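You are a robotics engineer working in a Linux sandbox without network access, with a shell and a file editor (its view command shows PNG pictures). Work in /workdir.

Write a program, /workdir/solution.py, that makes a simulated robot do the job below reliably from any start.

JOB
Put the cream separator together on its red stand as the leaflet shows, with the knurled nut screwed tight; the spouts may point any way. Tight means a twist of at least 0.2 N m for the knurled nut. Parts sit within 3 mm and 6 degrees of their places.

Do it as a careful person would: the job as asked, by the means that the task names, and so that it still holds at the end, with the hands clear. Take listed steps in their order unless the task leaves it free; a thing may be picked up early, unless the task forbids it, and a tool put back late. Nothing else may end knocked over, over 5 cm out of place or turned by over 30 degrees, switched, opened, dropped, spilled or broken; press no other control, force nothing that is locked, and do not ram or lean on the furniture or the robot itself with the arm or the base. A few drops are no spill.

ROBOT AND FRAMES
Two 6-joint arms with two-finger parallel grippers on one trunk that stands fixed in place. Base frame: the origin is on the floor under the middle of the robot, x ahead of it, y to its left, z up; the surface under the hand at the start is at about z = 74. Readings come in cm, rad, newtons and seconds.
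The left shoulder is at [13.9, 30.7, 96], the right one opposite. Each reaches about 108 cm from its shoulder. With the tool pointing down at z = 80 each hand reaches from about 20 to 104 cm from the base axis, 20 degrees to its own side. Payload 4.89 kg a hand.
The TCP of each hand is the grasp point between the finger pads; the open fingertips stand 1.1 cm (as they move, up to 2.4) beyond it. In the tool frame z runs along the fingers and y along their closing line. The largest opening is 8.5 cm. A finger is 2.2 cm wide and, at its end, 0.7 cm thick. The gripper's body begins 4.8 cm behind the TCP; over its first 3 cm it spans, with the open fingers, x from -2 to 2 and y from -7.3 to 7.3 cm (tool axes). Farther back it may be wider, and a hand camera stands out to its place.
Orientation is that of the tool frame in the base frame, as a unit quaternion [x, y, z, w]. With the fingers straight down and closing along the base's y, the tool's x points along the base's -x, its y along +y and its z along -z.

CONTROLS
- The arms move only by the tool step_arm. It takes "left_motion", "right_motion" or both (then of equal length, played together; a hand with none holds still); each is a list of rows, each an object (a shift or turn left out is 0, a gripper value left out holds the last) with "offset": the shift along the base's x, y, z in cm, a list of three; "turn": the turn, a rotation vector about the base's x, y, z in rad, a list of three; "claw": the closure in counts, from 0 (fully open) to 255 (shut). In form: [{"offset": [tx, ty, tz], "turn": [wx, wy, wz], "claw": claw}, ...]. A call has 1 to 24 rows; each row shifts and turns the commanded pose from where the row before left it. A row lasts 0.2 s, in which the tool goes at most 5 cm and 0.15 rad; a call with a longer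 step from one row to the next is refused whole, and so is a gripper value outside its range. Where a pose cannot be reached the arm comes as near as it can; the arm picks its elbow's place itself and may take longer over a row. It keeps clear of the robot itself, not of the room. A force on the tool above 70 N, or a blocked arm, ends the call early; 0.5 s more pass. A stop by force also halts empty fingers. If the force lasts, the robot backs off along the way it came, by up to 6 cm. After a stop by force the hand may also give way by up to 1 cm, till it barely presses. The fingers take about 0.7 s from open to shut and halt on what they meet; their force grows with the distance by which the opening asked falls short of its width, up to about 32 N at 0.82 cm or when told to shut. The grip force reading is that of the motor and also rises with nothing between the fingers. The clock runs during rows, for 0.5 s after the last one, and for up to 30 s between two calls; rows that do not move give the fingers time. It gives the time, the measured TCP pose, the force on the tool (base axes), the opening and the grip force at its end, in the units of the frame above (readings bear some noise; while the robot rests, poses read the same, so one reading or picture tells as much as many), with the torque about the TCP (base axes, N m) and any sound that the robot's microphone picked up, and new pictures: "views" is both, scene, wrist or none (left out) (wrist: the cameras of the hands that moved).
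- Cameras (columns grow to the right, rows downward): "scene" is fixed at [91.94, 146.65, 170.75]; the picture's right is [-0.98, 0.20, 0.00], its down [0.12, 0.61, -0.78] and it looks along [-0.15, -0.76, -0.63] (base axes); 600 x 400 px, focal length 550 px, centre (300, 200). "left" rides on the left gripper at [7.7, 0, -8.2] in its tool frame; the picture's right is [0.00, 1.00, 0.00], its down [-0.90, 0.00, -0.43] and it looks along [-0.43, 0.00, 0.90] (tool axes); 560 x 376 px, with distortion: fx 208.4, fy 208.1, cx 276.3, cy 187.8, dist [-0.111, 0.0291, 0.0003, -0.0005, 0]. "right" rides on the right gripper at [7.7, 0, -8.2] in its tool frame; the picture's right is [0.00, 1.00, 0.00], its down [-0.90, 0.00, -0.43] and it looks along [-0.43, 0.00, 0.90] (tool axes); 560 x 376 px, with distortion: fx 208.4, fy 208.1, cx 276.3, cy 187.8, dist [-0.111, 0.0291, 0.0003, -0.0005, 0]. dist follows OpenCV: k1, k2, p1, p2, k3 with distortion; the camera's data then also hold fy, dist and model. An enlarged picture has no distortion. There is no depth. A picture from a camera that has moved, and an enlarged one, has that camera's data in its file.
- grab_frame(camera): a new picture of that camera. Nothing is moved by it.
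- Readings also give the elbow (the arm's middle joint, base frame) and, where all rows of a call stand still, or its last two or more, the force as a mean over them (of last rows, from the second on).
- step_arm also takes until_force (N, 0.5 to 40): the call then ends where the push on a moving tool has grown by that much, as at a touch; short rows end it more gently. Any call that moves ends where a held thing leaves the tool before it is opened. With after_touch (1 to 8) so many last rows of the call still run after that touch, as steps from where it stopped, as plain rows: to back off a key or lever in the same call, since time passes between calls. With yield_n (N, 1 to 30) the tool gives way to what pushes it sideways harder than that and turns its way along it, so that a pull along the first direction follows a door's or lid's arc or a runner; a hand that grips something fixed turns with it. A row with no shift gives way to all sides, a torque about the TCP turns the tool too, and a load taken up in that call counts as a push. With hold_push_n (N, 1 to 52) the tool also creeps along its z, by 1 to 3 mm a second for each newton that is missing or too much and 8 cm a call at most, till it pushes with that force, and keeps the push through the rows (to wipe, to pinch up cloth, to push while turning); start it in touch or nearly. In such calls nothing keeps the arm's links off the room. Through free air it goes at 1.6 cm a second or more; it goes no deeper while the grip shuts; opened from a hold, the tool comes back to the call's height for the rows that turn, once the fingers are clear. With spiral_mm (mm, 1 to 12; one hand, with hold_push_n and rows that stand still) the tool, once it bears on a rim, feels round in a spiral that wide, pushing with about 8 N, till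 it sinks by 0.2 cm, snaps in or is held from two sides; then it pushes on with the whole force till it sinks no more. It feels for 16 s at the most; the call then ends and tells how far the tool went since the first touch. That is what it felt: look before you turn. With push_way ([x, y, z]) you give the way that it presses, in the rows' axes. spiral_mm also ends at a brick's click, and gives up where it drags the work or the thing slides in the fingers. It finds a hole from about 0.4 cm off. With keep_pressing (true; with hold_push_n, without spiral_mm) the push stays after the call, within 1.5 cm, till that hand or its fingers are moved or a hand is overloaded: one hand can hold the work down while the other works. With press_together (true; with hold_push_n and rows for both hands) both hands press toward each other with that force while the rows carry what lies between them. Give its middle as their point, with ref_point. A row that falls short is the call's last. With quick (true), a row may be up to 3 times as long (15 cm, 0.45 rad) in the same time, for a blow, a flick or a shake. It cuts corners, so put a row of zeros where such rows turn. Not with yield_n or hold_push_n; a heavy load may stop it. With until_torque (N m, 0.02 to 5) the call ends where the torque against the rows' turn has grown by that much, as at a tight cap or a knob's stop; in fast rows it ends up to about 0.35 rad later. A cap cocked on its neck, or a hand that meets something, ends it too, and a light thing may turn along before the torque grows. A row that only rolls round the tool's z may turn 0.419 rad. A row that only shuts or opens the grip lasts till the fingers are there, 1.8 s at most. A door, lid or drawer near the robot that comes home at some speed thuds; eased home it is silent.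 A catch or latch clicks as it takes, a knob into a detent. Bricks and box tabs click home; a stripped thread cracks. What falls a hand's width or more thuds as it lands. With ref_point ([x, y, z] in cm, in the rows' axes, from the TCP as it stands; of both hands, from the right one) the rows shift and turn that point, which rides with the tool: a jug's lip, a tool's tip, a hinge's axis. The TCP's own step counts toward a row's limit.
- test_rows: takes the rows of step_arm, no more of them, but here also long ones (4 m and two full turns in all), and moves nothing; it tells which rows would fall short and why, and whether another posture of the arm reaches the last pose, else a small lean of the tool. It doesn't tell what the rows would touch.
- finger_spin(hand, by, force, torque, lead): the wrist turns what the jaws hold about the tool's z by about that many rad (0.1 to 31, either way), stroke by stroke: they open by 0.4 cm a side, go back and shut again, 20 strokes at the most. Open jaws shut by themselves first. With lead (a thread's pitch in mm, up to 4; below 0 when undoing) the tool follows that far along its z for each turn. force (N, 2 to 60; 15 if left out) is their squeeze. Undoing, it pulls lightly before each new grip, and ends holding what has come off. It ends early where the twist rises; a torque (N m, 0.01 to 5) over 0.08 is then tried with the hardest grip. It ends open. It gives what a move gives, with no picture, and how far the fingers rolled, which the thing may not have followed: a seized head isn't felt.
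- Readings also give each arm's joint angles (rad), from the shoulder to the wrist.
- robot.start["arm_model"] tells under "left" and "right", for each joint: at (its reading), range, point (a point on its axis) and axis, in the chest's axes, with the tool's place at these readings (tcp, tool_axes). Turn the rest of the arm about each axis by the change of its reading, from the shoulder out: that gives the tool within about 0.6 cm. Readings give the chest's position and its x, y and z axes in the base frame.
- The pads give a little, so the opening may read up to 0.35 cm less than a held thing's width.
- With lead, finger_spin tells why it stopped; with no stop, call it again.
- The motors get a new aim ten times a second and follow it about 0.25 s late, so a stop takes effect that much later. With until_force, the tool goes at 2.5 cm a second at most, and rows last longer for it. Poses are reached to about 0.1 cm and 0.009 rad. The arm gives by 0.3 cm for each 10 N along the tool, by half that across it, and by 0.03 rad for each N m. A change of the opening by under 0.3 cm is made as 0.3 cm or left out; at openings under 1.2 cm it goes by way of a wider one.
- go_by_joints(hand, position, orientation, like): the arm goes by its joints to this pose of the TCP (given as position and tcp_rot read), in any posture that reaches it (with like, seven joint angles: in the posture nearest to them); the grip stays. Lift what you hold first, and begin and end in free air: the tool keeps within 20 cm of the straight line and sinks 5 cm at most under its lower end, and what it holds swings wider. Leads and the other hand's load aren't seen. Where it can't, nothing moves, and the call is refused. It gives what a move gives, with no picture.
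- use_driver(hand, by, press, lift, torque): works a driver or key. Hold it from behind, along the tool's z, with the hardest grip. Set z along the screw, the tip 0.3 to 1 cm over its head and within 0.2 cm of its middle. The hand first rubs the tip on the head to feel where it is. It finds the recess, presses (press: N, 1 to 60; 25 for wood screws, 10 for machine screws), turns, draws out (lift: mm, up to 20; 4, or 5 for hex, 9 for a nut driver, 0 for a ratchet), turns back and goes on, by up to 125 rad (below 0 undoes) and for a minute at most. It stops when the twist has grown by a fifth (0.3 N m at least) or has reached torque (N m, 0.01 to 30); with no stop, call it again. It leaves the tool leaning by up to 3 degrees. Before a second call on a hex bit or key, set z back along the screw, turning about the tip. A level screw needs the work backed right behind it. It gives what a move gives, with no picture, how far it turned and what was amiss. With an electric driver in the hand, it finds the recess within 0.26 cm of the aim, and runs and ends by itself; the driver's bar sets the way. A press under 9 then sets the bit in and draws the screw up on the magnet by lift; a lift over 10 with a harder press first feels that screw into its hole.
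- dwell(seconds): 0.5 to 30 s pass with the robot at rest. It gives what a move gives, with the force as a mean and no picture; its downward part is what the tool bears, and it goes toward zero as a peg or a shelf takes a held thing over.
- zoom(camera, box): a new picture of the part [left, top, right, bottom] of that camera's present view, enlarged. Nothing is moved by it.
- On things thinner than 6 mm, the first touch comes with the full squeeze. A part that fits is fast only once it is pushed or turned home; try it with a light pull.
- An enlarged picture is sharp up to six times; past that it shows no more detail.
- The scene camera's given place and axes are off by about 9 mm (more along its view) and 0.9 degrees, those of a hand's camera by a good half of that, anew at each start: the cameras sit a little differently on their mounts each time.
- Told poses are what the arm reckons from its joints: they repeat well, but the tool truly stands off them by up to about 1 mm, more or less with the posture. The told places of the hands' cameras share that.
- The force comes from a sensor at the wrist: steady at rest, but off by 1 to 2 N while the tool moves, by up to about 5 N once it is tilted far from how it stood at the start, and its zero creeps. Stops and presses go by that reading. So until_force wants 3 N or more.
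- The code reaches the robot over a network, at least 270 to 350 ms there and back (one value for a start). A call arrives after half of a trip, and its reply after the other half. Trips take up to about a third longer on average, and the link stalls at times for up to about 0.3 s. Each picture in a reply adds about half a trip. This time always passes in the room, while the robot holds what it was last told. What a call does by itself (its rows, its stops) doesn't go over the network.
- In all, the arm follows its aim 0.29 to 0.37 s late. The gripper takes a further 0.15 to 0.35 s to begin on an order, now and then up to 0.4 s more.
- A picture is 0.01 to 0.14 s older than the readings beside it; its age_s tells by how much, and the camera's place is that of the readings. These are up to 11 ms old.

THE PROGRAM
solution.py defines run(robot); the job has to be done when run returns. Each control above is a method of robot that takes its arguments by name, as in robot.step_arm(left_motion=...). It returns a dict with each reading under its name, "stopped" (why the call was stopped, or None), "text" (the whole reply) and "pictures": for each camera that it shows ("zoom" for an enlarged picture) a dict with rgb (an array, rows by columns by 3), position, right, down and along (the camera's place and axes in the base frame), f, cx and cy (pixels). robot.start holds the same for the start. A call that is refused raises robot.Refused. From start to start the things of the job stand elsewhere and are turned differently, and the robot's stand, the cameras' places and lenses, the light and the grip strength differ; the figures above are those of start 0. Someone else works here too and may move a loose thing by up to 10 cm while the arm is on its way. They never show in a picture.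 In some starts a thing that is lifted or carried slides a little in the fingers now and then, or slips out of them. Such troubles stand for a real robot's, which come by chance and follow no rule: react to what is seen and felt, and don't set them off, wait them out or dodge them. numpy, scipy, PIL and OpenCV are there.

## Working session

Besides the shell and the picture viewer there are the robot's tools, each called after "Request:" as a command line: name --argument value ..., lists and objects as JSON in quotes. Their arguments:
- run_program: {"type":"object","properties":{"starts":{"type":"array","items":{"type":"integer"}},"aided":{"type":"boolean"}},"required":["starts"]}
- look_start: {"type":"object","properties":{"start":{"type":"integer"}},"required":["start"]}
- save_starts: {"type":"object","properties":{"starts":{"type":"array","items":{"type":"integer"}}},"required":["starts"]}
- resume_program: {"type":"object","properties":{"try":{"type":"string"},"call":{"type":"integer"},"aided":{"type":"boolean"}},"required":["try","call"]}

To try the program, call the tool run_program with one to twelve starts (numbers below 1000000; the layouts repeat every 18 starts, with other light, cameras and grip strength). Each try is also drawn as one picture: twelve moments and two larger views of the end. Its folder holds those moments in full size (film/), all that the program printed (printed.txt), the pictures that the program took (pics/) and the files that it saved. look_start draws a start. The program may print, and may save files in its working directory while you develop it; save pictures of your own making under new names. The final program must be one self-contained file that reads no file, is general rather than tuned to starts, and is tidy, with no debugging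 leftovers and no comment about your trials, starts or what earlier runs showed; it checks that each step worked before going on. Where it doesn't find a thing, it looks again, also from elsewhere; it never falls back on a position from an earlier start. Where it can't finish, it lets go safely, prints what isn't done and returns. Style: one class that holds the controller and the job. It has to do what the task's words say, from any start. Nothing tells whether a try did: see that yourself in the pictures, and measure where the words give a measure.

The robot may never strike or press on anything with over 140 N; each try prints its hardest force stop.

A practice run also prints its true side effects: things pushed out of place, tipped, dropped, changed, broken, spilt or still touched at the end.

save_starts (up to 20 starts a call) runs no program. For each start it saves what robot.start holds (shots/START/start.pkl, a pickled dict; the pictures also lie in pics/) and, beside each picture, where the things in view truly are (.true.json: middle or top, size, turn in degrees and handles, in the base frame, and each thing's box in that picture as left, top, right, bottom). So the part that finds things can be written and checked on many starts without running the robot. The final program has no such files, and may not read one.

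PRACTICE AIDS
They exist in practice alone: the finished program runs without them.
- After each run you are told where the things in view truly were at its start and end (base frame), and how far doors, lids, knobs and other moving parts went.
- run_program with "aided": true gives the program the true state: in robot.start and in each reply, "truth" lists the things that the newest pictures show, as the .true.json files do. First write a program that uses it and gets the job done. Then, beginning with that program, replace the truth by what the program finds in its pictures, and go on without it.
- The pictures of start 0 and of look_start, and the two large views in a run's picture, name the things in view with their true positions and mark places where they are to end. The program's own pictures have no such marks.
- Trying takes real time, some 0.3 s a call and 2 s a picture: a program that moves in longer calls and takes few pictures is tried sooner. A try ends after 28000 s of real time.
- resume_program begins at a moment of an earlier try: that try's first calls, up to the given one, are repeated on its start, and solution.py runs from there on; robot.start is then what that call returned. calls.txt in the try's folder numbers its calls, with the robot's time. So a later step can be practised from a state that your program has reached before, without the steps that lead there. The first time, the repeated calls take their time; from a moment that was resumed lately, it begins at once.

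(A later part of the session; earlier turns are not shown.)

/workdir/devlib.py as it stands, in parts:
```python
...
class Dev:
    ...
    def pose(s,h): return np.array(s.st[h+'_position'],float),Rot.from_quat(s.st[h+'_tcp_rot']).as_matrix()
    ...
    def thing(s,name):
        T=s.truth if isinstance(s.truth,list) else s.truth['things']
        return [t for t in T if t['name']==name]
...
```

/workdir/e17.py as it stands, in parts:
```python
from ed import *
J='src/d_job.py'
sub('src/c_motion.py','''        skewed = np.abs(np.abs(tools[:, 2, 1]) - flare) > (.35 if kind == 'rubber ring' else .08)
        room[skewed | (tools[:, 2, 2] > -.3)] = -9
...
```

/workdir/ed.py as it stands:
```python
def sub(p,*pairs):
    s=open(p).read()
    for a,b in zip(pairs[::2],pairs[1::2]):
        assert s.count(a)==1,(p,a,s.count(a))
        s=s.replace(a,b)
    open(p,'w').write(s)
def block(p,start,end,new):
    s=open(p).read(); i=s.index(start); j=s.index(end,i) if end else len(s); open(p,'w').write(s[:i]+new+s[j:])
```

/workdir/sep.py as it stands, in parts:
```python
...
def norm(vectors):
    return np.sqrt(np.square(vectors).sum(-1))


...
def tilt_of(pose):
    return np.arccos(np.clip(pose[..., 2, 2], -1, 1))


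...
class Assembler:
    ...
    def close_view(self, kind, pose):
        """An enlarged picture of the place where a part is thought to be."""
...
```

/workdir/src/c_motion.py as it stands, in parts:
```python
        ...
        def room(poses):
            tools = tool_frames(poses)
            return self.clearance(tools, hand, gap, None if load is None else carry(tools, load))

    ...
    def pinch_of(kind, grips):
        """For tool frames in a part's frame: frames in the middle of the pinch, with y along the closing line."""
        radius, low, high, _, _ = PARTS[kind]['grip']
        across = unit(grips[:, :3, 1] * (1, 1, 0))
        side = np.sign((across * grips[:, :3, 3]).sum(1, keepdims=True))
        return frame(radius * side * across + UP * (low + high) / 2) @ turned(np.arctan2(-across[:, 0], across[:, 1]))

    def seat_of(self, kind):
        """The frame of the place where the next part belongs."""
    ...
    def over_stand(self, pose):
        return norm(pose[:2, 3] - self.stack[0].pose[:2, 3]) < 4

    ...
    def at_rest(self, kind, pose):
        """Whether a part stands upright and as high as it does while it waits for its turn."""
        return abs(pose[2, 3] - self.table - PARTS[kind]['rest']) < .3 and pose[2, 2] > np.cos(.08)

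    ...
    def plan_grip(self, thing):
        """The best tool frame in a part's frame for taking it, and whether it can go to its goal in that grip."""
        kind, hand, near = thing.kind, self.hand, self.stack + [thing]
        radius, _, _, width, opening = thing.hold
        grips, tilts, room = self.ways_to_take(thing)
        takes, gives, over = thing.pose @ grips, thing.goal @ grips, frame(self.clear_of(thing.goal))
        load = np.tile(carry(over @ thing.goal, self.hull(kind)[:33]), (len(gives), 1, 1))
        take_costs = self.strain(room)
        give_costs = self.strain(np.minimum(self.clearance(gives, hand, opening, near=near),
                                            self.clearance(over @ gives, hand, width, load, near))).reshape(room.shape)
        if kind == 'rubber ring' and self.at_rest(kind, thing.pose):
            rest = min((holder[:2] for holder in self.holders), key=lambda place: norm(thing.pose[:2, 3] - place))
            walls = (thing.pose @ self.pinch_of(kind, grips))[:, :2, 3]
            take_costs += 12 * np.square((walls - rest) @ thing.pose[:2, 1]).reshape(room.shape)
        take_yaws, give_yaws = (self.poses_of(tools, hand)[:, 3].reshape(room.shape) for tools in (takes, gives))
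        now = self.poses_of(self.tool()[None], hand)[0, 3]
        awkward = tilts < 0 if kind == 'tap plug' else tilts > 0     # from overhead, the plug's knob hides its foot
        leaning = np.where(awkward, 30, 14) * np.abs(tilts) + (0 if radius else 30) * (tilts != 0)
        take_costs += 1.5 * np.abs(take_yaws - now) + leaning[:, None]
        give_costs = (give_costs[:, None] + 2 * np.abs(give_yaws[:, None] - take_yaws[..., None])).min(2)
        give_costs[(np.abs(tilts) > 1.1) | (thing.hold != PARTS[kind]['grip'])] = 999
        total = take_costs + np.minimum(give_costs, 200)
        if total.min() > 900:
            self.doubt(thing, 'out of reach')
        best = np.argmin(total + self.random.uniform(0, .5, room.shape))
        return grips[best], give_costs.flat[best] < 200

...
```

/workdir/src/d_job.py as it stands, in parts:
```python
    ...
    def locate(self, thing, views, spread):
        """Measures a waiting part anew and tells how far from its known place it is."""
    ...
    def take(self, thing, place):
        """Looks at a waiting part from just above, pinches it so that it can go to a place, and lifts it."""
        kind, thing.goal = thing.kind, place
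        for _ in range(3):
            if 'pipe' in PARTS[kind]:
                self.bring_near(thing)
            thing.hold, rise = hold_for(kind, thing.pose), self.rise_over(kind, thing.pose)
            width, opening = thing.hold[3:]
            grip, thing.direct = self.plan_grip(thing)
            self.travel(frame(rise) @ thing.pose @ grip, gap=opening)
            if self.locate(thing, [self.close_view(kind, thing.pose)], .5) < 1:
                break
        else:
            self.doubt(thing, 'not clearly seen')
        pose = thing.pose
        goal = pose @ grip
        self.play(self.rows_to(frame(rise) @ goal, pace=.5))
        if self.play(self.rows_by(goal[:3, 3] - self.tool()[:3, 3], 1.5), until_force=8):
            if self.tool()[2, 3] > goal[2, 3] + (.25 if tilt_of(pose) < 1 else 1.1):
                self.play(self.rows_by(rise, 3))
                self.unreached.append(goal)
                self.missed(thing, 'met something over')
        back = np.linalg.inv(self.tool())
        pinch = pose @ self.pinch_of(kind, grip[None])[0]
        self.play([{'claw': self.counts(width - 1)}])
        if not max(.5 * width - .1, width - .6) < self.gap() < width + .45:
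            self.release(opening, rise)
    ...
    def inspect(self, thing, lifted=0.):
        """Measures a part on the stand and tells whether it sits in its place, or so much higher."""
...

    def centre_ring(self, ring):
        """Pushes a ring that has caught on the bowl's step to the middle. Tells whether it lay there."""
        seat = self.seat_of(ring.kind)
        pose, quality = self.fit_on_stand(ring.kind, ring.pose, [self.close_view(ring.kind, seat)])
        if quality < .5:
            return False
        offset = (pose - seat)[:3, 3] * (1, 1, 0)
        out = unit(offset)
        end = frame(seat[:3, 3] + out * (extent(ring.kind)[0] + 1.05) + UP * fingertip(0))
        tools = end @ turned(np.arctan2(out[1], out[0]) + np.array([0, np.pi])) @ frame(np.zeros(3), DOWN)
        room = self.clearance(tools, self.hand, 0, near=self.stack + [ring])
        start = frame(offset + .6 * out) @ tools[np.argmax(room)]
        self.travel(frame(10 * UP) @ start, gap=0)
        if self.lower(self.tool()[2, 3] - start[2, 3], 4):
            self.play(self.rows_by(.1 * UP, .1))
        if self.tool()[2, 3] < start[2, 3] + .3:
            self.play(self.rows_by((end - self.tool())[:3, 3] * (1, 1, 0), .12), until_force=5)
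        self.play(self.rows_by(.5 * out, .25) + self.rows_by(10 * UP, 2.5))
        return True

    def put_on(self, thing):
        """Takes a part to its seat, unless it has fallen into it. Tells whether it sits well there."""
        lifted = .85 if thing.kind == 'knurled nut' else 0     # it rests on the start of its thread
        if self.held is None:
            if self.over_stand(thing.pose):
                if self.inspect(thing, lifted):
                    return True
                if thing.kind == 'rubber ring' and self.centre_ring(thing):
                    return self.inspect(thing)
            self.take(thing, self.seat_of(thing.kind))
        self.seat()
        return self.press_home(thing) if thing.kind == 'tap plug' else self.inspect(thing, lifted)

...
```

Request:
run_program --starts '[6,3,9]' --aided true

```text
start 6: the program ran to its end; ended at 166 s after 76 calls; force stops 0; side effects: none; picture: runs/034_start6/film.png
truly, at the start (base frame, cm): bowl bottom middle [51.1, 33.6, 78.6], turned -164.0 degrees; rubber ring middle [66.1, 2.9, 76.1], turned -109.0 degrees; skimming disc middle [42.3, 21.5, 77.5], turned -135.0 degrees; skimming disc middle [36.3, 15.5, 77.5], turned -135.0 degrees; skimming disc middle [30.3, 9.4, 77.5], turned -135.0 degrees; skimming disc middle [48.3, 15.5, 77.5], turned -135.0 degrees; skimming disc middle [42.3, 9.5, 77.5], turned -135.0 degrees; necked disc middle [36.4, 3.4, 78.2], turned -135.0 degrees; bowl hood middle [60.5, 20.3, 77.6], turned -132.0 degrees; skim milk spout middle [108.4, 52.0, 77.5], turned -135.0 degrees; cream spout middle [83.1, 42.2, 75.6], turned 50.0 degrees; float chamber middle [76.4, 57.3, 76.3], turned -147.0 degrees; float middle [63.8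, 42.3, 75.4], turned -149.0 degrees; milk tank middle [93.7, 65.4, 77.9], turned -139.0 degrees; tap plug middle [52.8, 0.3, 79.5], turned -148.0 degrees; knurled nut middle [44.9, -9.7, 74.6], turned -99.0 degrees
truly, at the end (base frame, cm): bowl bottom middle [69.7, 32.9, 87.1], turned -152.0 degrees; rubber ring middle [70.2, 33.7, 83.3], turned -1.0 degrees; skimming disc middle [42.3, 21.5, 77.5], turned -135.0 degrees; skimming disc middle [36.3, 15.5, 77.5], turned -135.0 degrees; skimming disc middle [30.3, 9.4, 77.5], turned -135.0 degrees; skimming disc middle [48.3, 15.5, 77.5], turned -135.0 degrees; skimming disc middle [42.3, 9.5, 77.5], turned -135.0 degrees; necked disc middle [36.4, 3.4, 78.2], turned -135.0 degrees; bowl hood middle [60.5, 20.3, 77.6], turned -132.0 degrees; skim milk spout middle [108.4, 52.0, 77.5], turned -135.0 degrees; cream spout middle [83.1, 42.2, 75.6], turned 50.0 degrees; float chamber middle [76.4, 57.3, 76.3], turned -147.0 degrees; float middle [63.8, 42.3, 75.4], turned -149.0 degrees; milk tank middle [93.7, 65.4, 77.9], turned -139.0 degrees; tap plug middle [52.8, 0.3, 79.5], turned -148.0 degrees; knurled nut middle [44.9, -9.7, 74.6], turned -99.0 degrees
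Trying again: the rubber ring slipped from the fingers
Trying again: the rubber ring does not sit well
Trying again: the rubber ring does not sit well
Trying again: the rubber ring does not sit well
The separator is put together.

start 3: the program ran to its end; ended at 111 s after 53 calls; force stops 0; side effects: none; picture: runs/034_start3/film.png
truly, at the start (base frame, cm): bowl bottom middle [60.6, -14.4, 78.6], turned -174.0 degrees; rubber ring middle [46.9, -34.3, 76.1], turned 175.0 degrees; skimming disc middle [48.5, -14.4, 77.5], turned 174.0 degrees; skimming disc middle [40.1, -13.5, 77.5], turned 174.0 degrees; skimming disc middle [31.6, -12.7, 77.5], turned 174.0 degrees; skimming disc middle [47.7, -22.8, 77.5], turned 174.0 degrees; skimming disc middle [39.3, -22.0, 77.5], turned 174.0 degrees; necked disc middle [30.8, -21.2, 78.2], turned 174.0 degrees; bowl hood middle [59.8, -34.0, 77.6], turned -157.0 degrees; skim milk spout middle [109.6, -50.7, 77.5], turned 176.0 degrees; cream spout middle [91.8, -32.7, 75.6], turned 7.0 degrees; float chamber middle [93.4, -14.8, 76.3], turned -174.0 degrees; float middle [77.4, -16.2, 75.4], turned -147.0 degrees; milk tank middle [111.6, -21.3, 77.9], turned 176.0 degrees; tap plug middle [33.9, -40.8, 79.5], turned -158.0 degrees; knurled nut middle [39.8, -51.5, 74.6], turned 150.0 degrees
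truly, at the end (base frame, cm): bowl bottom middle [72.5, -26.0, 87.1], turned -174.0 degrees; rubber ring middle [72.5, -26.1, 83.0], turned -152.0 degrees; skimming disc middle [48.5, -14.4, 77.5], turned 174.0 degrees; skimming disc middle [40.1, -13.5, 77.5], turned 174.0 degrees; skimming disc middle [31.6, -12.7, 77.5], turned 174.0 degrees; skimming disc middle [47.7, -22.8, 77.5], turned 174.0 degrees; skimming disc middle [39.3, -22.0, 77.5], turned 174.0 degrees; necked disc middle [30.8, -21.2, 78.2], turned 174.0 degrees; bowl hood middle [59.8, -34.0, 77.6], turned -157.0 degrees; skim milk spout middle [109.6, -50.7, 77.5], turned 176.0 degrees; cream spout middle [91.8, -32.7, 75.6], turned 7.0 degrees; float chamber middle [93.4, -14.8, 76.3], turned -174.0 degrees; float middle [77.4, -16.2, 75.4], turned -147.0 degrees; milk tank middle [111.6, -21.3, 77.9], turned 176.0 degrees; tap plug middle [33.9, -40.8, 79.5], turned -158.0 degrees; knurled nut middle [39.8, -51.5, 74.6], turned 150.0 degrees
Trying again: there is no room for the right arm where it should go
The separator is put together.

start 9: the program ran to its end; ended at 183 s after 75 calls; force stops 0; side effects: none; picture: runs/034_start9/film.png
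truly, at the start (base frame, cm): bowl bottom middle [53.8, 35.5, 78.6], turned -150.0 degrees; rubber ring middle [56.3, 5.5, 76.1], turned -132.0 degrees; skimming disc middle [41.3, 23.8, 77.5], turned -124.0 degrees; skimming disc middle [36.5, 16.8, 77.5], turned -124.0 degrees; skimming disc middle [31.7, 9.8, 77.5], turned -124.0 degrees; skimming disc middle [48.3, 19.0, 77.5], turned -124.0 degrees; skimming disc middle [43.5, 12.0, 77.5], turned -124.0 degrees; necked disc middle [38.7, 5.0, 78.2], turned -124.0 degrees; bowl hood middle [64.4, 21.4, 77.6], turned -156.0 degrees; skim milk spout middle [110.2, 41.7, 77.5], turned -104.0 degrees; cream spout middle [85.1, 46.6, 75.6], turned 46.0 degrees; float chamber middle [72.2, 54.1, 76.3], turned -132.0 degrees; float middle [62.8, 42.4, 75.4], turned -111.0 degrees; milk tank middle [91.4, 67.2, 77.9], turned -131.0 degrees; tap plug middle [49.0, -3.2, 79.5], turned -155.0 degrees; knurled nut middle [52.7, -15.1, 74.6], turned -169.0 degrees
truly, at the end (base frame, cm): bowl bottom middle [69.6, 32.9, 87.1], turned -150.0 degrees; rubber ring middle [68.4, 34.6, 83.4], turned -128.0 degrees; skimming disc middle [41.3, 23.8, 77.5], turned -124.0 degrees; skimming disc middle [36.5, 16.8, 77.5], turned -124.0 degrees; skimming disc middle [31.7, 9.8, 77.5], turned -124.0 degrees; skimming disc middle [48.3, 19.0, 77.5], turned -124.0 degrees; skimming disc middle [43.5, 12.0, 77.5], turned -124.0 degrees; necked disc middle [38.7, 5.0, 78.2], turned -124.0 degrees; bowl hood middle [64.4, 21.4, 77.6], turned -156.0 degrees; skim milk spout middle [110.2, 41.7, 77.5], turned -104.0 degrees; cream spout middle [85.1, 46.6, 75.6], turned 46.0 degrees; float chamber middle [72.2, 54.1, 76.3], turned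 -132.0 degrees; float middle [62.8, 42.4, 75.4], turned -111.0 degrees; milk tank middle [91.4, 67.2, 77.9], turned -131.0 degrees; tap plug middle [49.0, -3.2, 79.5], turned -155.0 degrees; knurled nut middle [52.7, -15.1, 74.6], turned -169.0 degrees
Trying again: the rubber ring slipped from the fingers
Trying again: the rubber ring does not sit well
Trying again: the rubber ring does not sit well
Trying again: the rubber ring does not sit well
The separator is put together.
```

```bash
cd /workdir; for n in 6 9; do grep -A200 "DROP AT GOAL rubber" runs/034_start$n/log.txt | grep -v "rubber [01]\.\|recognise" | awk '!/fit rubber/ || /q0\.[89]/' | cut -c1-175 | head -26; echo; done; grep -B2 -A2 "no room" runs/034_start3/log.txt | cut -c1-170
```

```text
 47    95 DROP AT GOAL rubber ring (0, 0, 0)
 47    95 PRINT Trying again: the rubber ring slipped from the fingers
 49    98    fit rubber ring q0.89 [70.21 33.48 83.1 ] d [ 0.46  0.48 -0.86] tilt [-4.7  4. ] TRUE [70.2 33.4] [82.6, 84.2] tilt 8 yaw -20.0
 49    98   inspect rubber ring False miss [0.46 0.48 0.14]
 50    98    fit rubber ring q0.93 [70.24 33.49 83.11] d [0.03 0.01 0.01] tilt [-5.3  5.7] TRUE [70.2 33.4] [82.6, 84.2] tilt 8 yaw -20.0
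 50    98    fit rubber ring q0.93 [70.24 33.49 83.13] d [-1.01  0.49 -0.83] tilt [-5.4  6. ] TRUE [70.2 33.4] [82.6, 84.2] tilt 8 yaw -20.0
 50    98    fit rubber ring q0.93 [70.24 33.49 83.13] d [-0.26 -0.81 -0.82] tilt [-5.4  6. ] TRUE [70.2 33.4] [82.6, 84.2] tilt 8 yaw -20.0
 50    98    fit rubber ring q0.89 [70.21 33.48 83.07] d [ 1.21 -0.82 -0.89] tilt [-4.9  3.7] TRUE [70.2 33.4] [82.6, 84.2] tilt 8 yaw -20.0
 50    98    fit rubber ring q0.89 [70.21 33.48 83.07] d [-0.29  1.78 -0.88] tilt [-5.   3.7] TRUE [70.2 33.4] [82.6, 84.2] tilt 8 yaw -20.0
 52   109    play l 16 force=4 [74.19 37.26 85.4 ] F 0.1 0.2 0.9 T -0.04 0.01 0.0 gap 0.0 
 53   112    play l 11 force=5 [73.46 36.66 85.45] F -0.6 0.3 0.9 T -0.05 -0.09 -0.01 gap 0.0 | STOP row 11 (left hand): the force on the tool ch
 56   117    fit rubber ring q0.86 [70.22 33.7  83.01] d [ 0.47  0.7  -0.95] tilt [-8.4  4.4] TRUE [70.2 33.7] [82.2, 84.4] tilt 11 yaw -1.0
 56   117   inspect rubber ring False miss [0.47 0.7  0.05]
 56   117 PRINT Trying again: the rubber ring does not sit well
 58   120    fit rubber ring q0.93 [70.26 33.73 83.05] d [ 0.51  0.73 -0.91] tilt [-9.6  6.3] TRUE [70.2 33.7] [82.2, 84.4] tilt 11 yaw -1.0
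 58   120   inspect rubber ring False miss [0.51 0.73 0.09]
 59   120    fit rubber ring q0.93 [70.25 33.73 83.05] d [-0. -0. -0.] tilt [-9.5  6.2] TRUE [70.2 33.7] [82.2, 84.4] tilt 11 yaw -1.0
 59   120    fit rubber ring q0.93 [70.25 33.73 83.05] d [ 0.5   0.73 -0.9 ] tilt [-9.5  6.3] TRUE [70.2 33.7] [82.2, 84.4] tilt 11 yaw -1.0
 59   120    fit rubber ring q0.93 [70.25 33.73 83.05] d [-0.99  0.73 -0.91] tilt [-9.5  6.2] TRUE [70.2 33.7] [82.2, 84.4] tilt 11 yaw -1.0
 59   120    fit rubber ring q0.93 [70.25 33.73 83.06] d [ 1.25 -0.57 -0.89] tilt [-9.6  6.3] TRUE [70.2 33.7] [82.2, 84.4] tilt 11 yaw -1.0
 59   120    fit rubber ring q0.93 [70.25 33.73 83.06] d [ 2.    0.73 -0.9 ] tilt [-9.6  6.3] TRUE [70.2 33.7] [82.2, 84.4] tilt 11 yaw -1.0
 61   131    play l 16 force=4 [73.39 38.18 85.31] F 0.3 0.8 0.4 T -0.13 0.03 0.0 gap 0.0 
 62   134    play l 13 force=5 [72.49 37.04 85.34] F -0.6 0.9 -0.2 T -0.13 -0.07 -0.01 gap 0.0 
 65   139    fit rubber ring q0.87 [70.23 33.7  82.97] d [ 0.48  0.7  -0.98] tilt [-8.6  4.2] TRUE [70.2 33.7] [82.2, 84.4] tilt 11 yaw -1.0
 65   139   inspect rubber ring False miss [0.48 0.7  0.02]
 65   139 PRINT Trying again: the rubber ring does not sit well

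 46    95 DROP AT GOAL rubber ring (-0.7, 1.6, 0)
 46    95 PRINT Trying again: the rubber ring slipped from the fingers
 48    99   inspect rubber ring False miss [-0.13  0.04  0.24]
 49    99    fit rubber ring q0.93 [68.42 34.64 83.03] d [-0.46  0.4  -0.93] tilt [-7.8 -4.5] TRUE [68.4 34.6] [82.4, 84.4] tilt 10 yaw -128.0
 49    99    fit rubber ring q0.93 [68.42 34.64 83.02] d [ 0.3   1.7  -0.93] tilt [-7.6 -4.6] TRUE [68.4 34.6] [82.4, 84.4] tilt 10 yaw -128.0
 51   112    play l 16 force=4 [65.24 39.07 85.4 ] F -0.3 0.5 -0.1 T -0.09 -0.04 0.04 gap 0.0 
 52   117    play l 23 force=5 [66.79 36.99 85.37] F -0.3 0.5 0.2 T -0.08 -0.03 0.03 gap 0.0 
 55   124   inspect rubber ring False miss [-0.17  0.04  0.21]
 55   124 PRINT Trying again: the rubber ring does not sit well
 57   126   inspect rubber ring False miss [-0.14  0.05  0.22]
 58   126    fit rubber ring q0.93 [68.45 34.63 82.99] d [-0.43  0.39 -0.96] tilt [-7.8 -4.8] TRUE [68.4 34.6] [82.4, 84.4] tilt 10 yaw -128.0
 60   139    play l 16 force=4 [65.4  39.04 85.38] F 0.5 0.6 0.1 T -0.1 0.1 0.03 gap 0.0 
 61   144    play l 22 force=5 [66.92 36.86 85.4 ] F -0.1 0.4 0.3 T -0.06 0.02 0.02 gap 0.0 
 64   151   inspect rubber ring False miss [-0.16  0.05  0.23]
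 64   151 PRINT Trying again: the rubber ring does not sit well
 66   153   inspect rubber ring False miss [-0.17  0.05  0.23]
 67   153    fit rubber ring q0.93 [68.41 34.63 83.  ] d [-1.97  0.39 -0.95] tilt [-7.9 -4.9] TRUE [68.4 34.6] [82.4, 84.4] tilt 10 yaw -128.0
 67   153    fit rubber ring q0.93 [68.41 34.62 83.  ] d [-0.47  0.39 -0.95] tilt [-7.8 -4.9] TRUE [68.4 34.6] [82.4, 84.4] tilt 10 yaw -128.0
 67   153    fit rubber ring q0.91 [68.38 34.55 82.97] d [ 0.25  1.61 -0.98] tilt [ 10.3 -12.2] TRUE [68.4 34.6] [82.4, 84.4] tilt 10 yaw -128.0
 69   166    play l 16 force=4 [65.23 38.96 85.42] F 0.1 0.3 0.3 T -0.06 0.02 0.02 gap 0.0 
 70   171    play l 22 force=5 [66.77 36.8  85.41] F -0.2 0.4 -0.1 T -0.09 -0.01 0.0 gap 0.0 
 73   178   inspect rubber ring False miss [-0.14  0.06  0.22]
 73   178 PRINT Trying again: the rubber ring does not sit well
 73   178 GIVEUP the rubber ring could not be fitted
 73   178 PRINT The separator is put together.
 75   182 END

 41    84    play r 4 force=8 [ 47.25 -30.86  78.13] F 2.4 0.8 2.1 T -0.2 0.05 0.15 gap 1.79 
 42    86    play r 1 [ 47.13 -30.83  78.07] F 1.4 1.9 0.3 T -0.24 0.08 0.2 gap 0.4 
 43    87 PRINT Trying again: there is no room for the right arm where it should go
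 45    92    fit rubber ring q0.83 [ 72.68 -26.19  94.3 ] d [0.16 0.02 0.09] tilt [-2.4  0.8] TRUE [ 72.7 -26. ] [94.3, 94.6] tilt 0 yaw -152.0
 48   101    play r 16 force=5 [ 70.9  -23.06  86.28] F 1.0 1.0 0.5 T -0.1 0.03 0.05 gap 0.4 
```

```bash
cd /workdir; cat > e18.py <<'E'
from ed import *
J='src/d_job.py'
block(J,'    def centre_ring(self, ring):','    def put_on(self, thing):','')
sub(J,'''                if thing.kind == 'rubber ring' and self.centre_ring(thing):
                    return self.inspect(thing)
''','''                self.locate(thing, [self.close_view(thing.kind, self.seat_of(thing.kind))], .5)
''',
'''        kind, thing.goal = thing.kind, place
''','''        kind, thing.goal = thing.kind, place
        caught = kind == 'rubber ring' and self.over_stand(thing.pose)     # it is felt for, as the fingers hide it
''',
'''            if self.locate(thing, [self.close_view(kind, thing.pose)], .5) < 1:
''','''            if caught or self.locate(thing, [self.close_view(kind, thing.pose)], .5) < 1:
''',
'''(.25 if tilt_of(pose) < 1 else 1.1):''','''(1.1 if caught or tilt_of(pose) > 1 else .25):''')
sub('src/c_motion.py','''        if kind == 'rubber ring' and self.at_rest(kind, thing.pose):
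            rest = min((holder[:2] for holder in self.holders), key=lambda place: norm(thing.pose[:2, 3] - place))
            walls = (thing.pose @ self.pinch_of(kind, grips))[:, :2, 3]
            take_costs += 12 * np.square((walls - rest) @ thing.pose[:2, 1]).reshape(room.shape)
''','''        walls = (thing.pose @ self.pinch_of(kind, grips))[:, :3, 3].reshape(room.shape + (3,))
        if kind == 'rubber ring' and self.at_rest(kind, thing.pose):     # between the rails that bear it
            rest = min((holder[:2] for holder in self.holders), key=lambda place: norm(thing.pose[:2, 3] - place))
            take_costs += 12 * np.square((walls[..., :2] - rest) @ thing.pose[:2, 1])
        elif kind == 'rubber ring' and self.over_stand(thing.pose):     # where it rides high, clear of the stem
            take_costs += 150 * (walls[..., 2].max() - walls[..., 2])
            take_costs += 400 * np.maximum(2.85 - norm(walls[..., :2] - thing.goal[:2, 3]), 0)
''')
E
python3 e18.py; cat > plan.py <<'E'
RESUME = None
SLACKS = {}
ATTEMPTS = 4
def tweak(which, d):
    d.only = ['bowl bottom', 'rubber ring']; d.go_on = True
    d.drops = {'rubber ring': [{6: (0, 0, 0), 2: (.9, .5, 0), 9: (-.7, 1.6, 0)}[which]]}
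E
./build.sh; awk 'length>120{print FILENAME": "FNR}' src/*.py; python3 mock.py 0 | cut -c1-100
```

```text
The separator is put together.
0 t=583 calls=169 cpu=8 bowl bot y-0.7 t-0.0 r6.8|rubber r y-2.3 t-0.8 r3.2|skimming y0.0 t-0.0 r3.9
```

Request:
run_program --starts '[6,2,9]' --aided true

```text
start 6: the program ran to its end; ended at 160 s after 69 calls; force stops 0; side effects: none; picture: runs/035_start6/film.png
truly, at the start (base frame, cm): bowl bottom middle [51.1, 33.6, 78.6], turned -164.0 degrees; rubber ring middle [66.1, 2.9, 76.1], turned -109.0 degrees; skimming disc middle [42.3, 21.5, 77.5], turned -135.0 degrees; skimming disc middle [36.3, 15.5, 77.5], turned -135.0 degrees; skimming disc middle [30.3, 9.4, 77.5], turned -135.0 degrees; skimming disc middle [48.3, 15.5, 77.5], turned -135.0 degrees; skimming disc middle [42.3, 9.5, 77.5], turned -135.0 degrees; necked disc middle [36.4, 3.4, 78.2], turned -135.0 degrees; bowl hood middle [60.5, 20.3, 77.6], turned -132.0 degrees; skim milk spout middle [108.4, 52.0, 77.5], turned -135.0 degrees; cream spout middle [83.1, 42.2, 75.6], turned 50.0 degrees; float chamber middle [76.4, 57.3, 76.3], turned -147.0 degrees; float middle [63.8, 42.3, 75.4], turned -149.0 degrees; milk tank middle [93.7, 65.4, 77.9], turned -139.0 degrees; tap plug middle [52.8, 0.3, 79.5], turned -148.0 degrees; knurled nut middle [44.9, -9.7, 74.6], turned -99.0 degrees
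truly, at the end (base frame, cm): bowl bottom middle [69.6, 32.9, 87.1], turned -165.0 degrees; rubber ring middle [70.3, 33.1, 83.3], turned -18.0 degrees; skimming disc middle [42.3, 21.5, 77.5], turned -135.0 degrees; skimming disc middle [36.3, 15.5, 77.5], turned -135.0 degrees; skimming disc middle [30.3, 9.4, 77.5], turned -135.0 degrees; skimming disc middle [48.3, 15.5, 77.5], turned -135.0 degrees; skimming disc middle [42.3, 9.5, 77.5], turned -135.0 degrees; necked disc middle [36.4, 3.4, 78.2], turned -135.0 degrees; bowl hood middle [60.5, 20.3, 77.6], turned -132.0 degrees; skim milk spout middle [108.4, 52.0, 77.5], turned -135.0 degrees; cream spout middle [83.1, 42.2, 75.6], turned 50.0 degrees; float chamber middle [76.4, 57.3, 76.3], turned -147.0 degrees; float middle [63.8, 42.3, 75.4], turned -149.0 degrees; milk tank middle [93.7, 65.4, 77.9], turned -139.0 degrees; tap plug middle [52.8, 0.3, 79.5], turned -148.0 degrees; knurled nut middle [44.9, -9.7, 74.6], turned -99.0 degrees
Trying again: the rubber ring slipped from the fingers
Trying again: the fingers met something over the rubber ring
Trying again: the fingers met something over the rubber ring
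Trying again: the rubber ring is not where it seemed to be
The separator is put together.

start 2: the program ran to its end; ended at 142 s after 64 calls; force stops 0; side effects: none; picture: runs/035_start2/film.png
truly, at the start (base frame, cm): bowl bottom middle [52.1, 33.4, 78.6], turned -113.0 degrees; rubber ring middle [62.0, 1.5, 76.1], turned -138.0 degrees; skimming disc middle [40.8, 23.2, 77.5], turned -138.0 degrees; skimming disc middle [34.5, 17.5, 77.5], turned -138.0 degrees; skimming disc middle [28.1, 11.9, 77.5], turned -138.0 degrees; skimming disc middle [46.5, 16.8, 77.5], turned -138.0 degrees; skimming disc middle [40.1, 11.2, 77.5], turned -138.0 degrees; necked disc middle [33.8, 5.5, 78.2], turned -138.0 degrees; bowl hood middle [59.4, 25.1, 77.6], turned -136.0 degrees; skim milk spout middle [110.3, 41.8, 77.5], turned -116.0 degrees; cream spout middle [88.1, 42.0, 75.6], turned 45.0 degrees; float chamber middle [77.0, 54.1, 76.3], turned -142.0 degrees; float middle [67.2, 46.2, 75.4], turned -131.0 degrees; milk tank middle [91.2, 67.5, 77.9], turned -136.0 degrees; tap plug middle [48.8, 5.0, 79.5], turned -166.0 degrees; knurled nut middle [54.7, -11.9, 74.6], turned -166.0 degrees
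truly, at the end (base frame, cm): bowl bottom middle [69.7, 32.9, 87.1], turned -112.0 degrees; rubber ring middle [69.7, 32.9, 83.0], turned -16.0 degrees; skimming disc middle [40.8, 23.2, 77.5], turned -138.0 degrees; skimming disc middle [34.5, 17.5, 77.5], turned -138.0 degrees; skimming disc middle [28.1, 11.9, 77.5], turned -138.0 degrees; skimming disc middle [46.5, 16.8, 77.5], turned -138.0 degrees; skimming disc middle [40.1, 11.2, 77.5], turned -138.0 degrees; necked disc middle [33.8, 5.5, 78.2], turned -138.0 degrees; bowl hood middle [59.4, 25.1, 77.6], turned -136.0 degrees; skim milk spout middle [110.3, 41.8, 77.5], turned -116.0 degrees; cream spout middle [88.1, 42.0, 75.6], turned 45.0 degrees; float chamber middle [77.0, 54.1, 76.3], turned -142.0 degrees; float middle [67.2, 46.2, 75.4], turned -131.0 degrees; milk tank middle [91.2, 67.5, 77.9], turned -136.0 degrees; tap plug middle [48.8, 5.0, 79.5], turned -166.0 degrees; knurled nut middle [54.7, -11.9, 74.6], turned -166.0 degrees
Trying again: the rubber ring slipped from the fingers
The separator is put together.

start 9: the program ran to its end; ended at 170 s after 81 calls; force stops 0; side effects: none; picture: runs/035_start9/film.png
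truly, at the start (base frame, cm): bowl bottom middle [53.8, 35.5, 78.6], turned -150.0 degrees; rubber ring middle [56.3, 5.5, 76.1], turned -132.0 degrees; skimming disc middle [41.3, 23.8, 77.5], turned -124.0 degrees; skimming disc middle [36.5, 16.8, 77.5], turned -124.0 degrees; skimming disc middle [31.7, 9.8, 77.5], turned -124.0 degrees; skimming disc middle [48.3, 19.0, 77.5], turned -124.0 degrees; skimming disc middle [43.5, 12.0, 77.5], turned -124.0 degrees; necked disc middle [38.7, 5.0, 78.2], turned -124.0 degrees; bowl hood middle [64.4, 21.4, 77.6], turned -156.0 degrees; skim milk spout middle [110.2, 41.7, 77.5], turned -104.0 degrees; cream spout middle [85.1, 46.6, 75.6], turned 46.0 degrees; float chamber middle [72.2, 54.1, 76.3], turned -132.0 degrees; float middle [62.8, 42.4, 75.4], turned -111.0 degrees; milk tank middle [91.4, 67.2, 77.9], turned -131.0 degrees; tap plug middle [49.0, -3.2, 79.5], turned -155.0 degrees; knurled nut middle [52.7, -15.1, 74.6], turned -169.0 degrees
truly, at the end (base frame, cm): bowl bottom middle [69.6, 32.9, 87.1], turned -133.0 degrees; rubber ring middle [69.6, 32.9, 83.0], turned -132.0 degrees; skimming disc middle [41.3, 23.8, 77.5], turned -124.0 degrees; skimming disc middle [36.5, 16.8, 77.5], turned -124.0 degrees; skimming disc middle [31.7, 9.8, 77.5], turned -124.0 degrees; skimming disc middle [48.3, 19.0, 77.5], turned -124.0 degrees; skimming disc middle [43.5, 12.0, 77.5], turned -124.0 degrees; necked disc middle [38.7, 5.0, 78.2], turned -124.0 degrees; bowl hood middle [64.4, 21.4, 77.6], turned -156.0 degrees; skim milk spout middle [110.2, 41.7, 77.5], turned -104.0 degrees; cream spout middle [85.1, 46.6, 75.6], turned 46.0 degrees; float chamber middle [72.2, 54.1, 76.3], turned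 -132.0 degrees; float middle [62.8, 42.4, 75.4], turned -111.0 degrees; milk tank middle [91.4, 67.2, 77.9], turned -131.0 degrees; tap plug middle [49.0, -3.2, 79.5], turned -155.0 degrees; knurled nut middle [52.7, -15.1, 74.6], turned -169.0 degrees
Trying again: the rubber ring slipped from the fingers
Trying again: the rubber ring slipped from the fingers
Trying again: the fingers met something over the rubber ring
The separator is put together.
```

```bash
cd /workdir; for n in 6 2 9; do grep -A200 "DROP AT GOAL rubber" runs/035_start$n/log.txt | grep -v "rubber [01]\.\|recognise" | awk '!/fit rubber/ || (/q0\.[89]/ && $1!=p) {print; if(/fit rubber/)p=$1}' | cut -c1-175 | head -24; echo; done
```

```text
 46    94 DROP AT GOAL rubber ring (0, 0, 0)
 46    94 PRINT Trying again: the rubber ring slipped from the fingers
 48    96    fit rubber ring q0.87 [70.36 33.24 83.06] d [ 0.57  0.26 -0.89] tilt [-2.8  5.7] TRUE [70.3 33.2] [82.5, 84.3] tilt 8 yaw -18.0
 48    96   inspect rubber ring False miss [0.57 0.26 0.11]
 49    96    fit rubber ring q0.86 [70.37 33.23 83.06] d [ 0.01 -0.01 -0.  ] tilt [-2.8  5.7] TRUE [70.3 33.2] [82.5, 84.3] tilt 8 yaw -18.0
 49    96    heading rubber ring -113 yaw -18.0
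 49    96   grip rubber ring [67.05 33.   85.68  1.98  0.16  0.79] direct True part tilt 8
 52   111    play l 9 force=8 [66.96 32.95 87.77] F -2.4 -0.1 2.7 T 0.01 -0.06 -0.01 gap 1.77 | STOP row 9 (left hand): the force on the tool cha
 53   113 PRINT Trying again: the fingers met something over the rubber ring
 55   118    fit rubber ring q0.95 [70.29 33.21 82.93] d [ 0.5   0.22 -0.02] tilt [-1.1  3.6] TRUE [70.2 33.1] [82.6, 84.2] tilt 7 yaw -18.0
 55   118   inspect rubber ring False miss [ 0.5   0.22 -0.02]
 56   118    fit rubber ring q0.84 [70.29 33.21 82.93] d [ 0.01  0.   -0.  ] tilt [-1.1  3.6] TRUE [70.2 33.1] [82.6, 84.2] tilt 7 yaw -18.0
 56   118    heading rubber ring -113 yaw -18.0
 56   118   grip rubber ring [67.43 31.43 85.64 -1.35 -0.15  0.79] direct True part tilt 8
 59   132    play l 9 force=8 [67.38 31.4  87.74] F -1.4 -1.5 1.2 T 0.12 0.07 -0.07 gap 1.77 | STOP row 9 (left hand): the force on the tool cha
 60   134 PRINT Trying again: the fingers met something over the rubber ring
 62   137    fit rubber ring q0.88 [70.28 33.21 83.05] d [ 0.49  0.23 -0.91] tilt [-1.9  5.3] TRUE [70.2 33.1] [82.6, 84.2] tilt 7 yaw -18.0
 62   137   inspect rubber ring False miss [0.49 0.23 0.09]
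 63   137    fit rubber ring q0.87 [70.28 33.21 83.04] d [ 0.    0.   -0.01] tilt [-1.9  5.3] TRUE [70.2 33.1] [82.6, 84.2] tilt 7 yaw -18.0
 63   137    heading rubber ring -113 yaw -18.0
 63   137   grip rubber ring [67.   34.11 85.55  1.66  0.14  0.83] direct True part tilt 8
 66   152    play l 9 force=8 [66.95 34.14 87.61] F -1.7 1.4 2.2 T 0.0 -0.05 -0.02 gap 1.77 | STOP row 9 (left hand): the force on the tool cha
 67   154 PRINT Trying again: the rubber ring is not where it seemed to be
 67   154 GIVEUP the rubber ring could not be fitted

 47    98 DROP AT GOAL rubber ring (0.9, 0.5, 0)
 47    98 PRINT Trying again: the rubber ring slipped from the fingers
 49   101   inspect rubber ring False miss [-0.18  0.01  0.23]
 50   101    fit rubber ring q0.91 [71.43 34.14 83.03] d [ 0.24  1.19 -0.92] tilt [-6.   9.2] TRUE [71.4 34.1] [82.2, 84.5] tilt 10 yaw -16.0
 50   101    heading rubber ring -109 yaw -16.0
 50   101   grip rubber ring [69.01 36.8  85.26  1.14  0.11  0.96] direct True part tilt 11
 53   115    play l 9 force=8 [69.14 36.84 85.94] F -0.7 0.5 1.7 T 0.11 -0.13 0.14 gap 1.8 | STOP row 9 (left hand): the force on the tool cha
 54   117    play l 1 [69.14 36.72 85.95] F -0.4 -0.1 0.2 T 0.09 -0.11 0.15 gap 0.4 
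 57   122    fit rubber ring q0.83 [69.59 32.93 94.32] d [-0.11  0.    0.11] tilt [-0.7 -0.9] TRUE [69.6 32.9] [94.3, 94.9] tilt 1 yaw -16.0
 59   131    play l 16 force=5 [67.12 35.36 86.85] F -0.4 0.3 1.1 T 0.13 -0.14 0.13 gap 0.4 
 59   131   lowered False foot over table 10.12 seat 8.95
 62   138    fit rubber ring q0.91 [69.67 33.   82.77] d [-0.02  0.05 -0.19] tilt [0.5 0. ] TRUE [69.7 32.9] [82.9, 83.2] tilt 0 yaw -16.0
 62   138   inspect rubber ring True miss [-0.02  0.05 -0.19]
 62   138 PRINT The separator is put together.
 64   142 END

 56   108 DROP AT GOAL rubber ring (-0.7, 1.6, 0)
 56   108 PRINT Trying again: the rubber ring slipped from the fingers
 58   111   inspect rubber ring False miss [-0.19  0.    0.23]
 59   111    fit rubber ring q0.93 [69.08 34.95 83.06] d [ 0.23  0.72 -0.89] tilt [-9.6 -1.1] TRUE [69.1 34.9] [82.3, 84.4] tilt 10 yaw -137.0
 59   111    heading rubber ring 139 aw -137.0
 59   111   grip rubber ring [67.54 31.96 85.63 -0.72 -0.13  0.68] direct True part tilt 10
 62   122    play l 9 force=8 [67.52 32.   92.24] F -1.3 1.0 2.3 T -0.14 -0.15 0.07 gap 1.8 | STOP row 6 (left hand): the force on the tool cha
 63   124 PRINT Trying again: the fingers met something over the rubber ring
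 65   127   inspect rubber ring False miss [-0.21  0.04  0.24]
 66   127    fit rubber ring q0.92 [69.02 34.93 83.05] d [ 0.18  0.71 -0.9 ] tilt [-8.3 -1.6] TRUE [69.1 34.9] [82.3, 84.4] tilt 10 yaw -137.0
 66   127    heading rubber ring 139 aw -137.0
 66   127   grip rubber ring [65.66 33.58 85.25  2.32  0.08  0.93] direct True part tilt 8
 69   142    play l 9 force=8 [65.59 33.53 85.82] F -3.0 -1.3 1.4 T 0.16 -0.2 0.31 gap 1.8 | STOP row 9 (left hand): the force on the tool cha
 70   144    play l 1 [65.6  33.53 85.84] F -2.2 -1.2 0.6 T 0.16 -0.21 0.29 gap 0.41 
 73   148    fit rubber ring q0.89 [69.4  32.97 94.26] d [-0.25  0.02 -0.03] tilt [-1.  -0.9] TRUE [69.4 32.9] [94.3, 94.7] tilt 1 yaw -133.0
 76   158    play l 16 force=5 [66.57 31.05 86.82] F -1.9 -0.8 0.4 T 0.13 -0.16 0.18 gap 0.41 
 76   158   lowered False foot over table 10.13 seat 8.95
 79   166    fit rubber ring q0.89 [69.58 32.93 82.8 ] d [-0.02 -0.   -0.15] tilt [0.8 0.3] TRUE [69.6 32.9] [82.9, 83.2] tilt 0 yaw -132.0
 79   166   inspect rubber ring True miss [-0.02 -0.   -0.15]
 79   166 PRINT The separator is put together.
 81   170 END
```

```bash
cd /workdir; sed -i 's/np.maximum(2.85 - norm(walls/np.maximum(3.3 - norm(walls/' src/c_motion.py; ./build.sh final; cp solution.py final_v4.py; rm -rf src_v4; cp -r src src_v4; python3 mock.py 0 | cut -c1-60; python3 -m pyflakes solution.py 2>/dev/null; grep -c "open(" solution.py
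```

```text
The separator is put together.
0 t=583 calls=169 cpu=9 bowl bot y-0.7 t-0.0 r6.8|rubber r y
0
```

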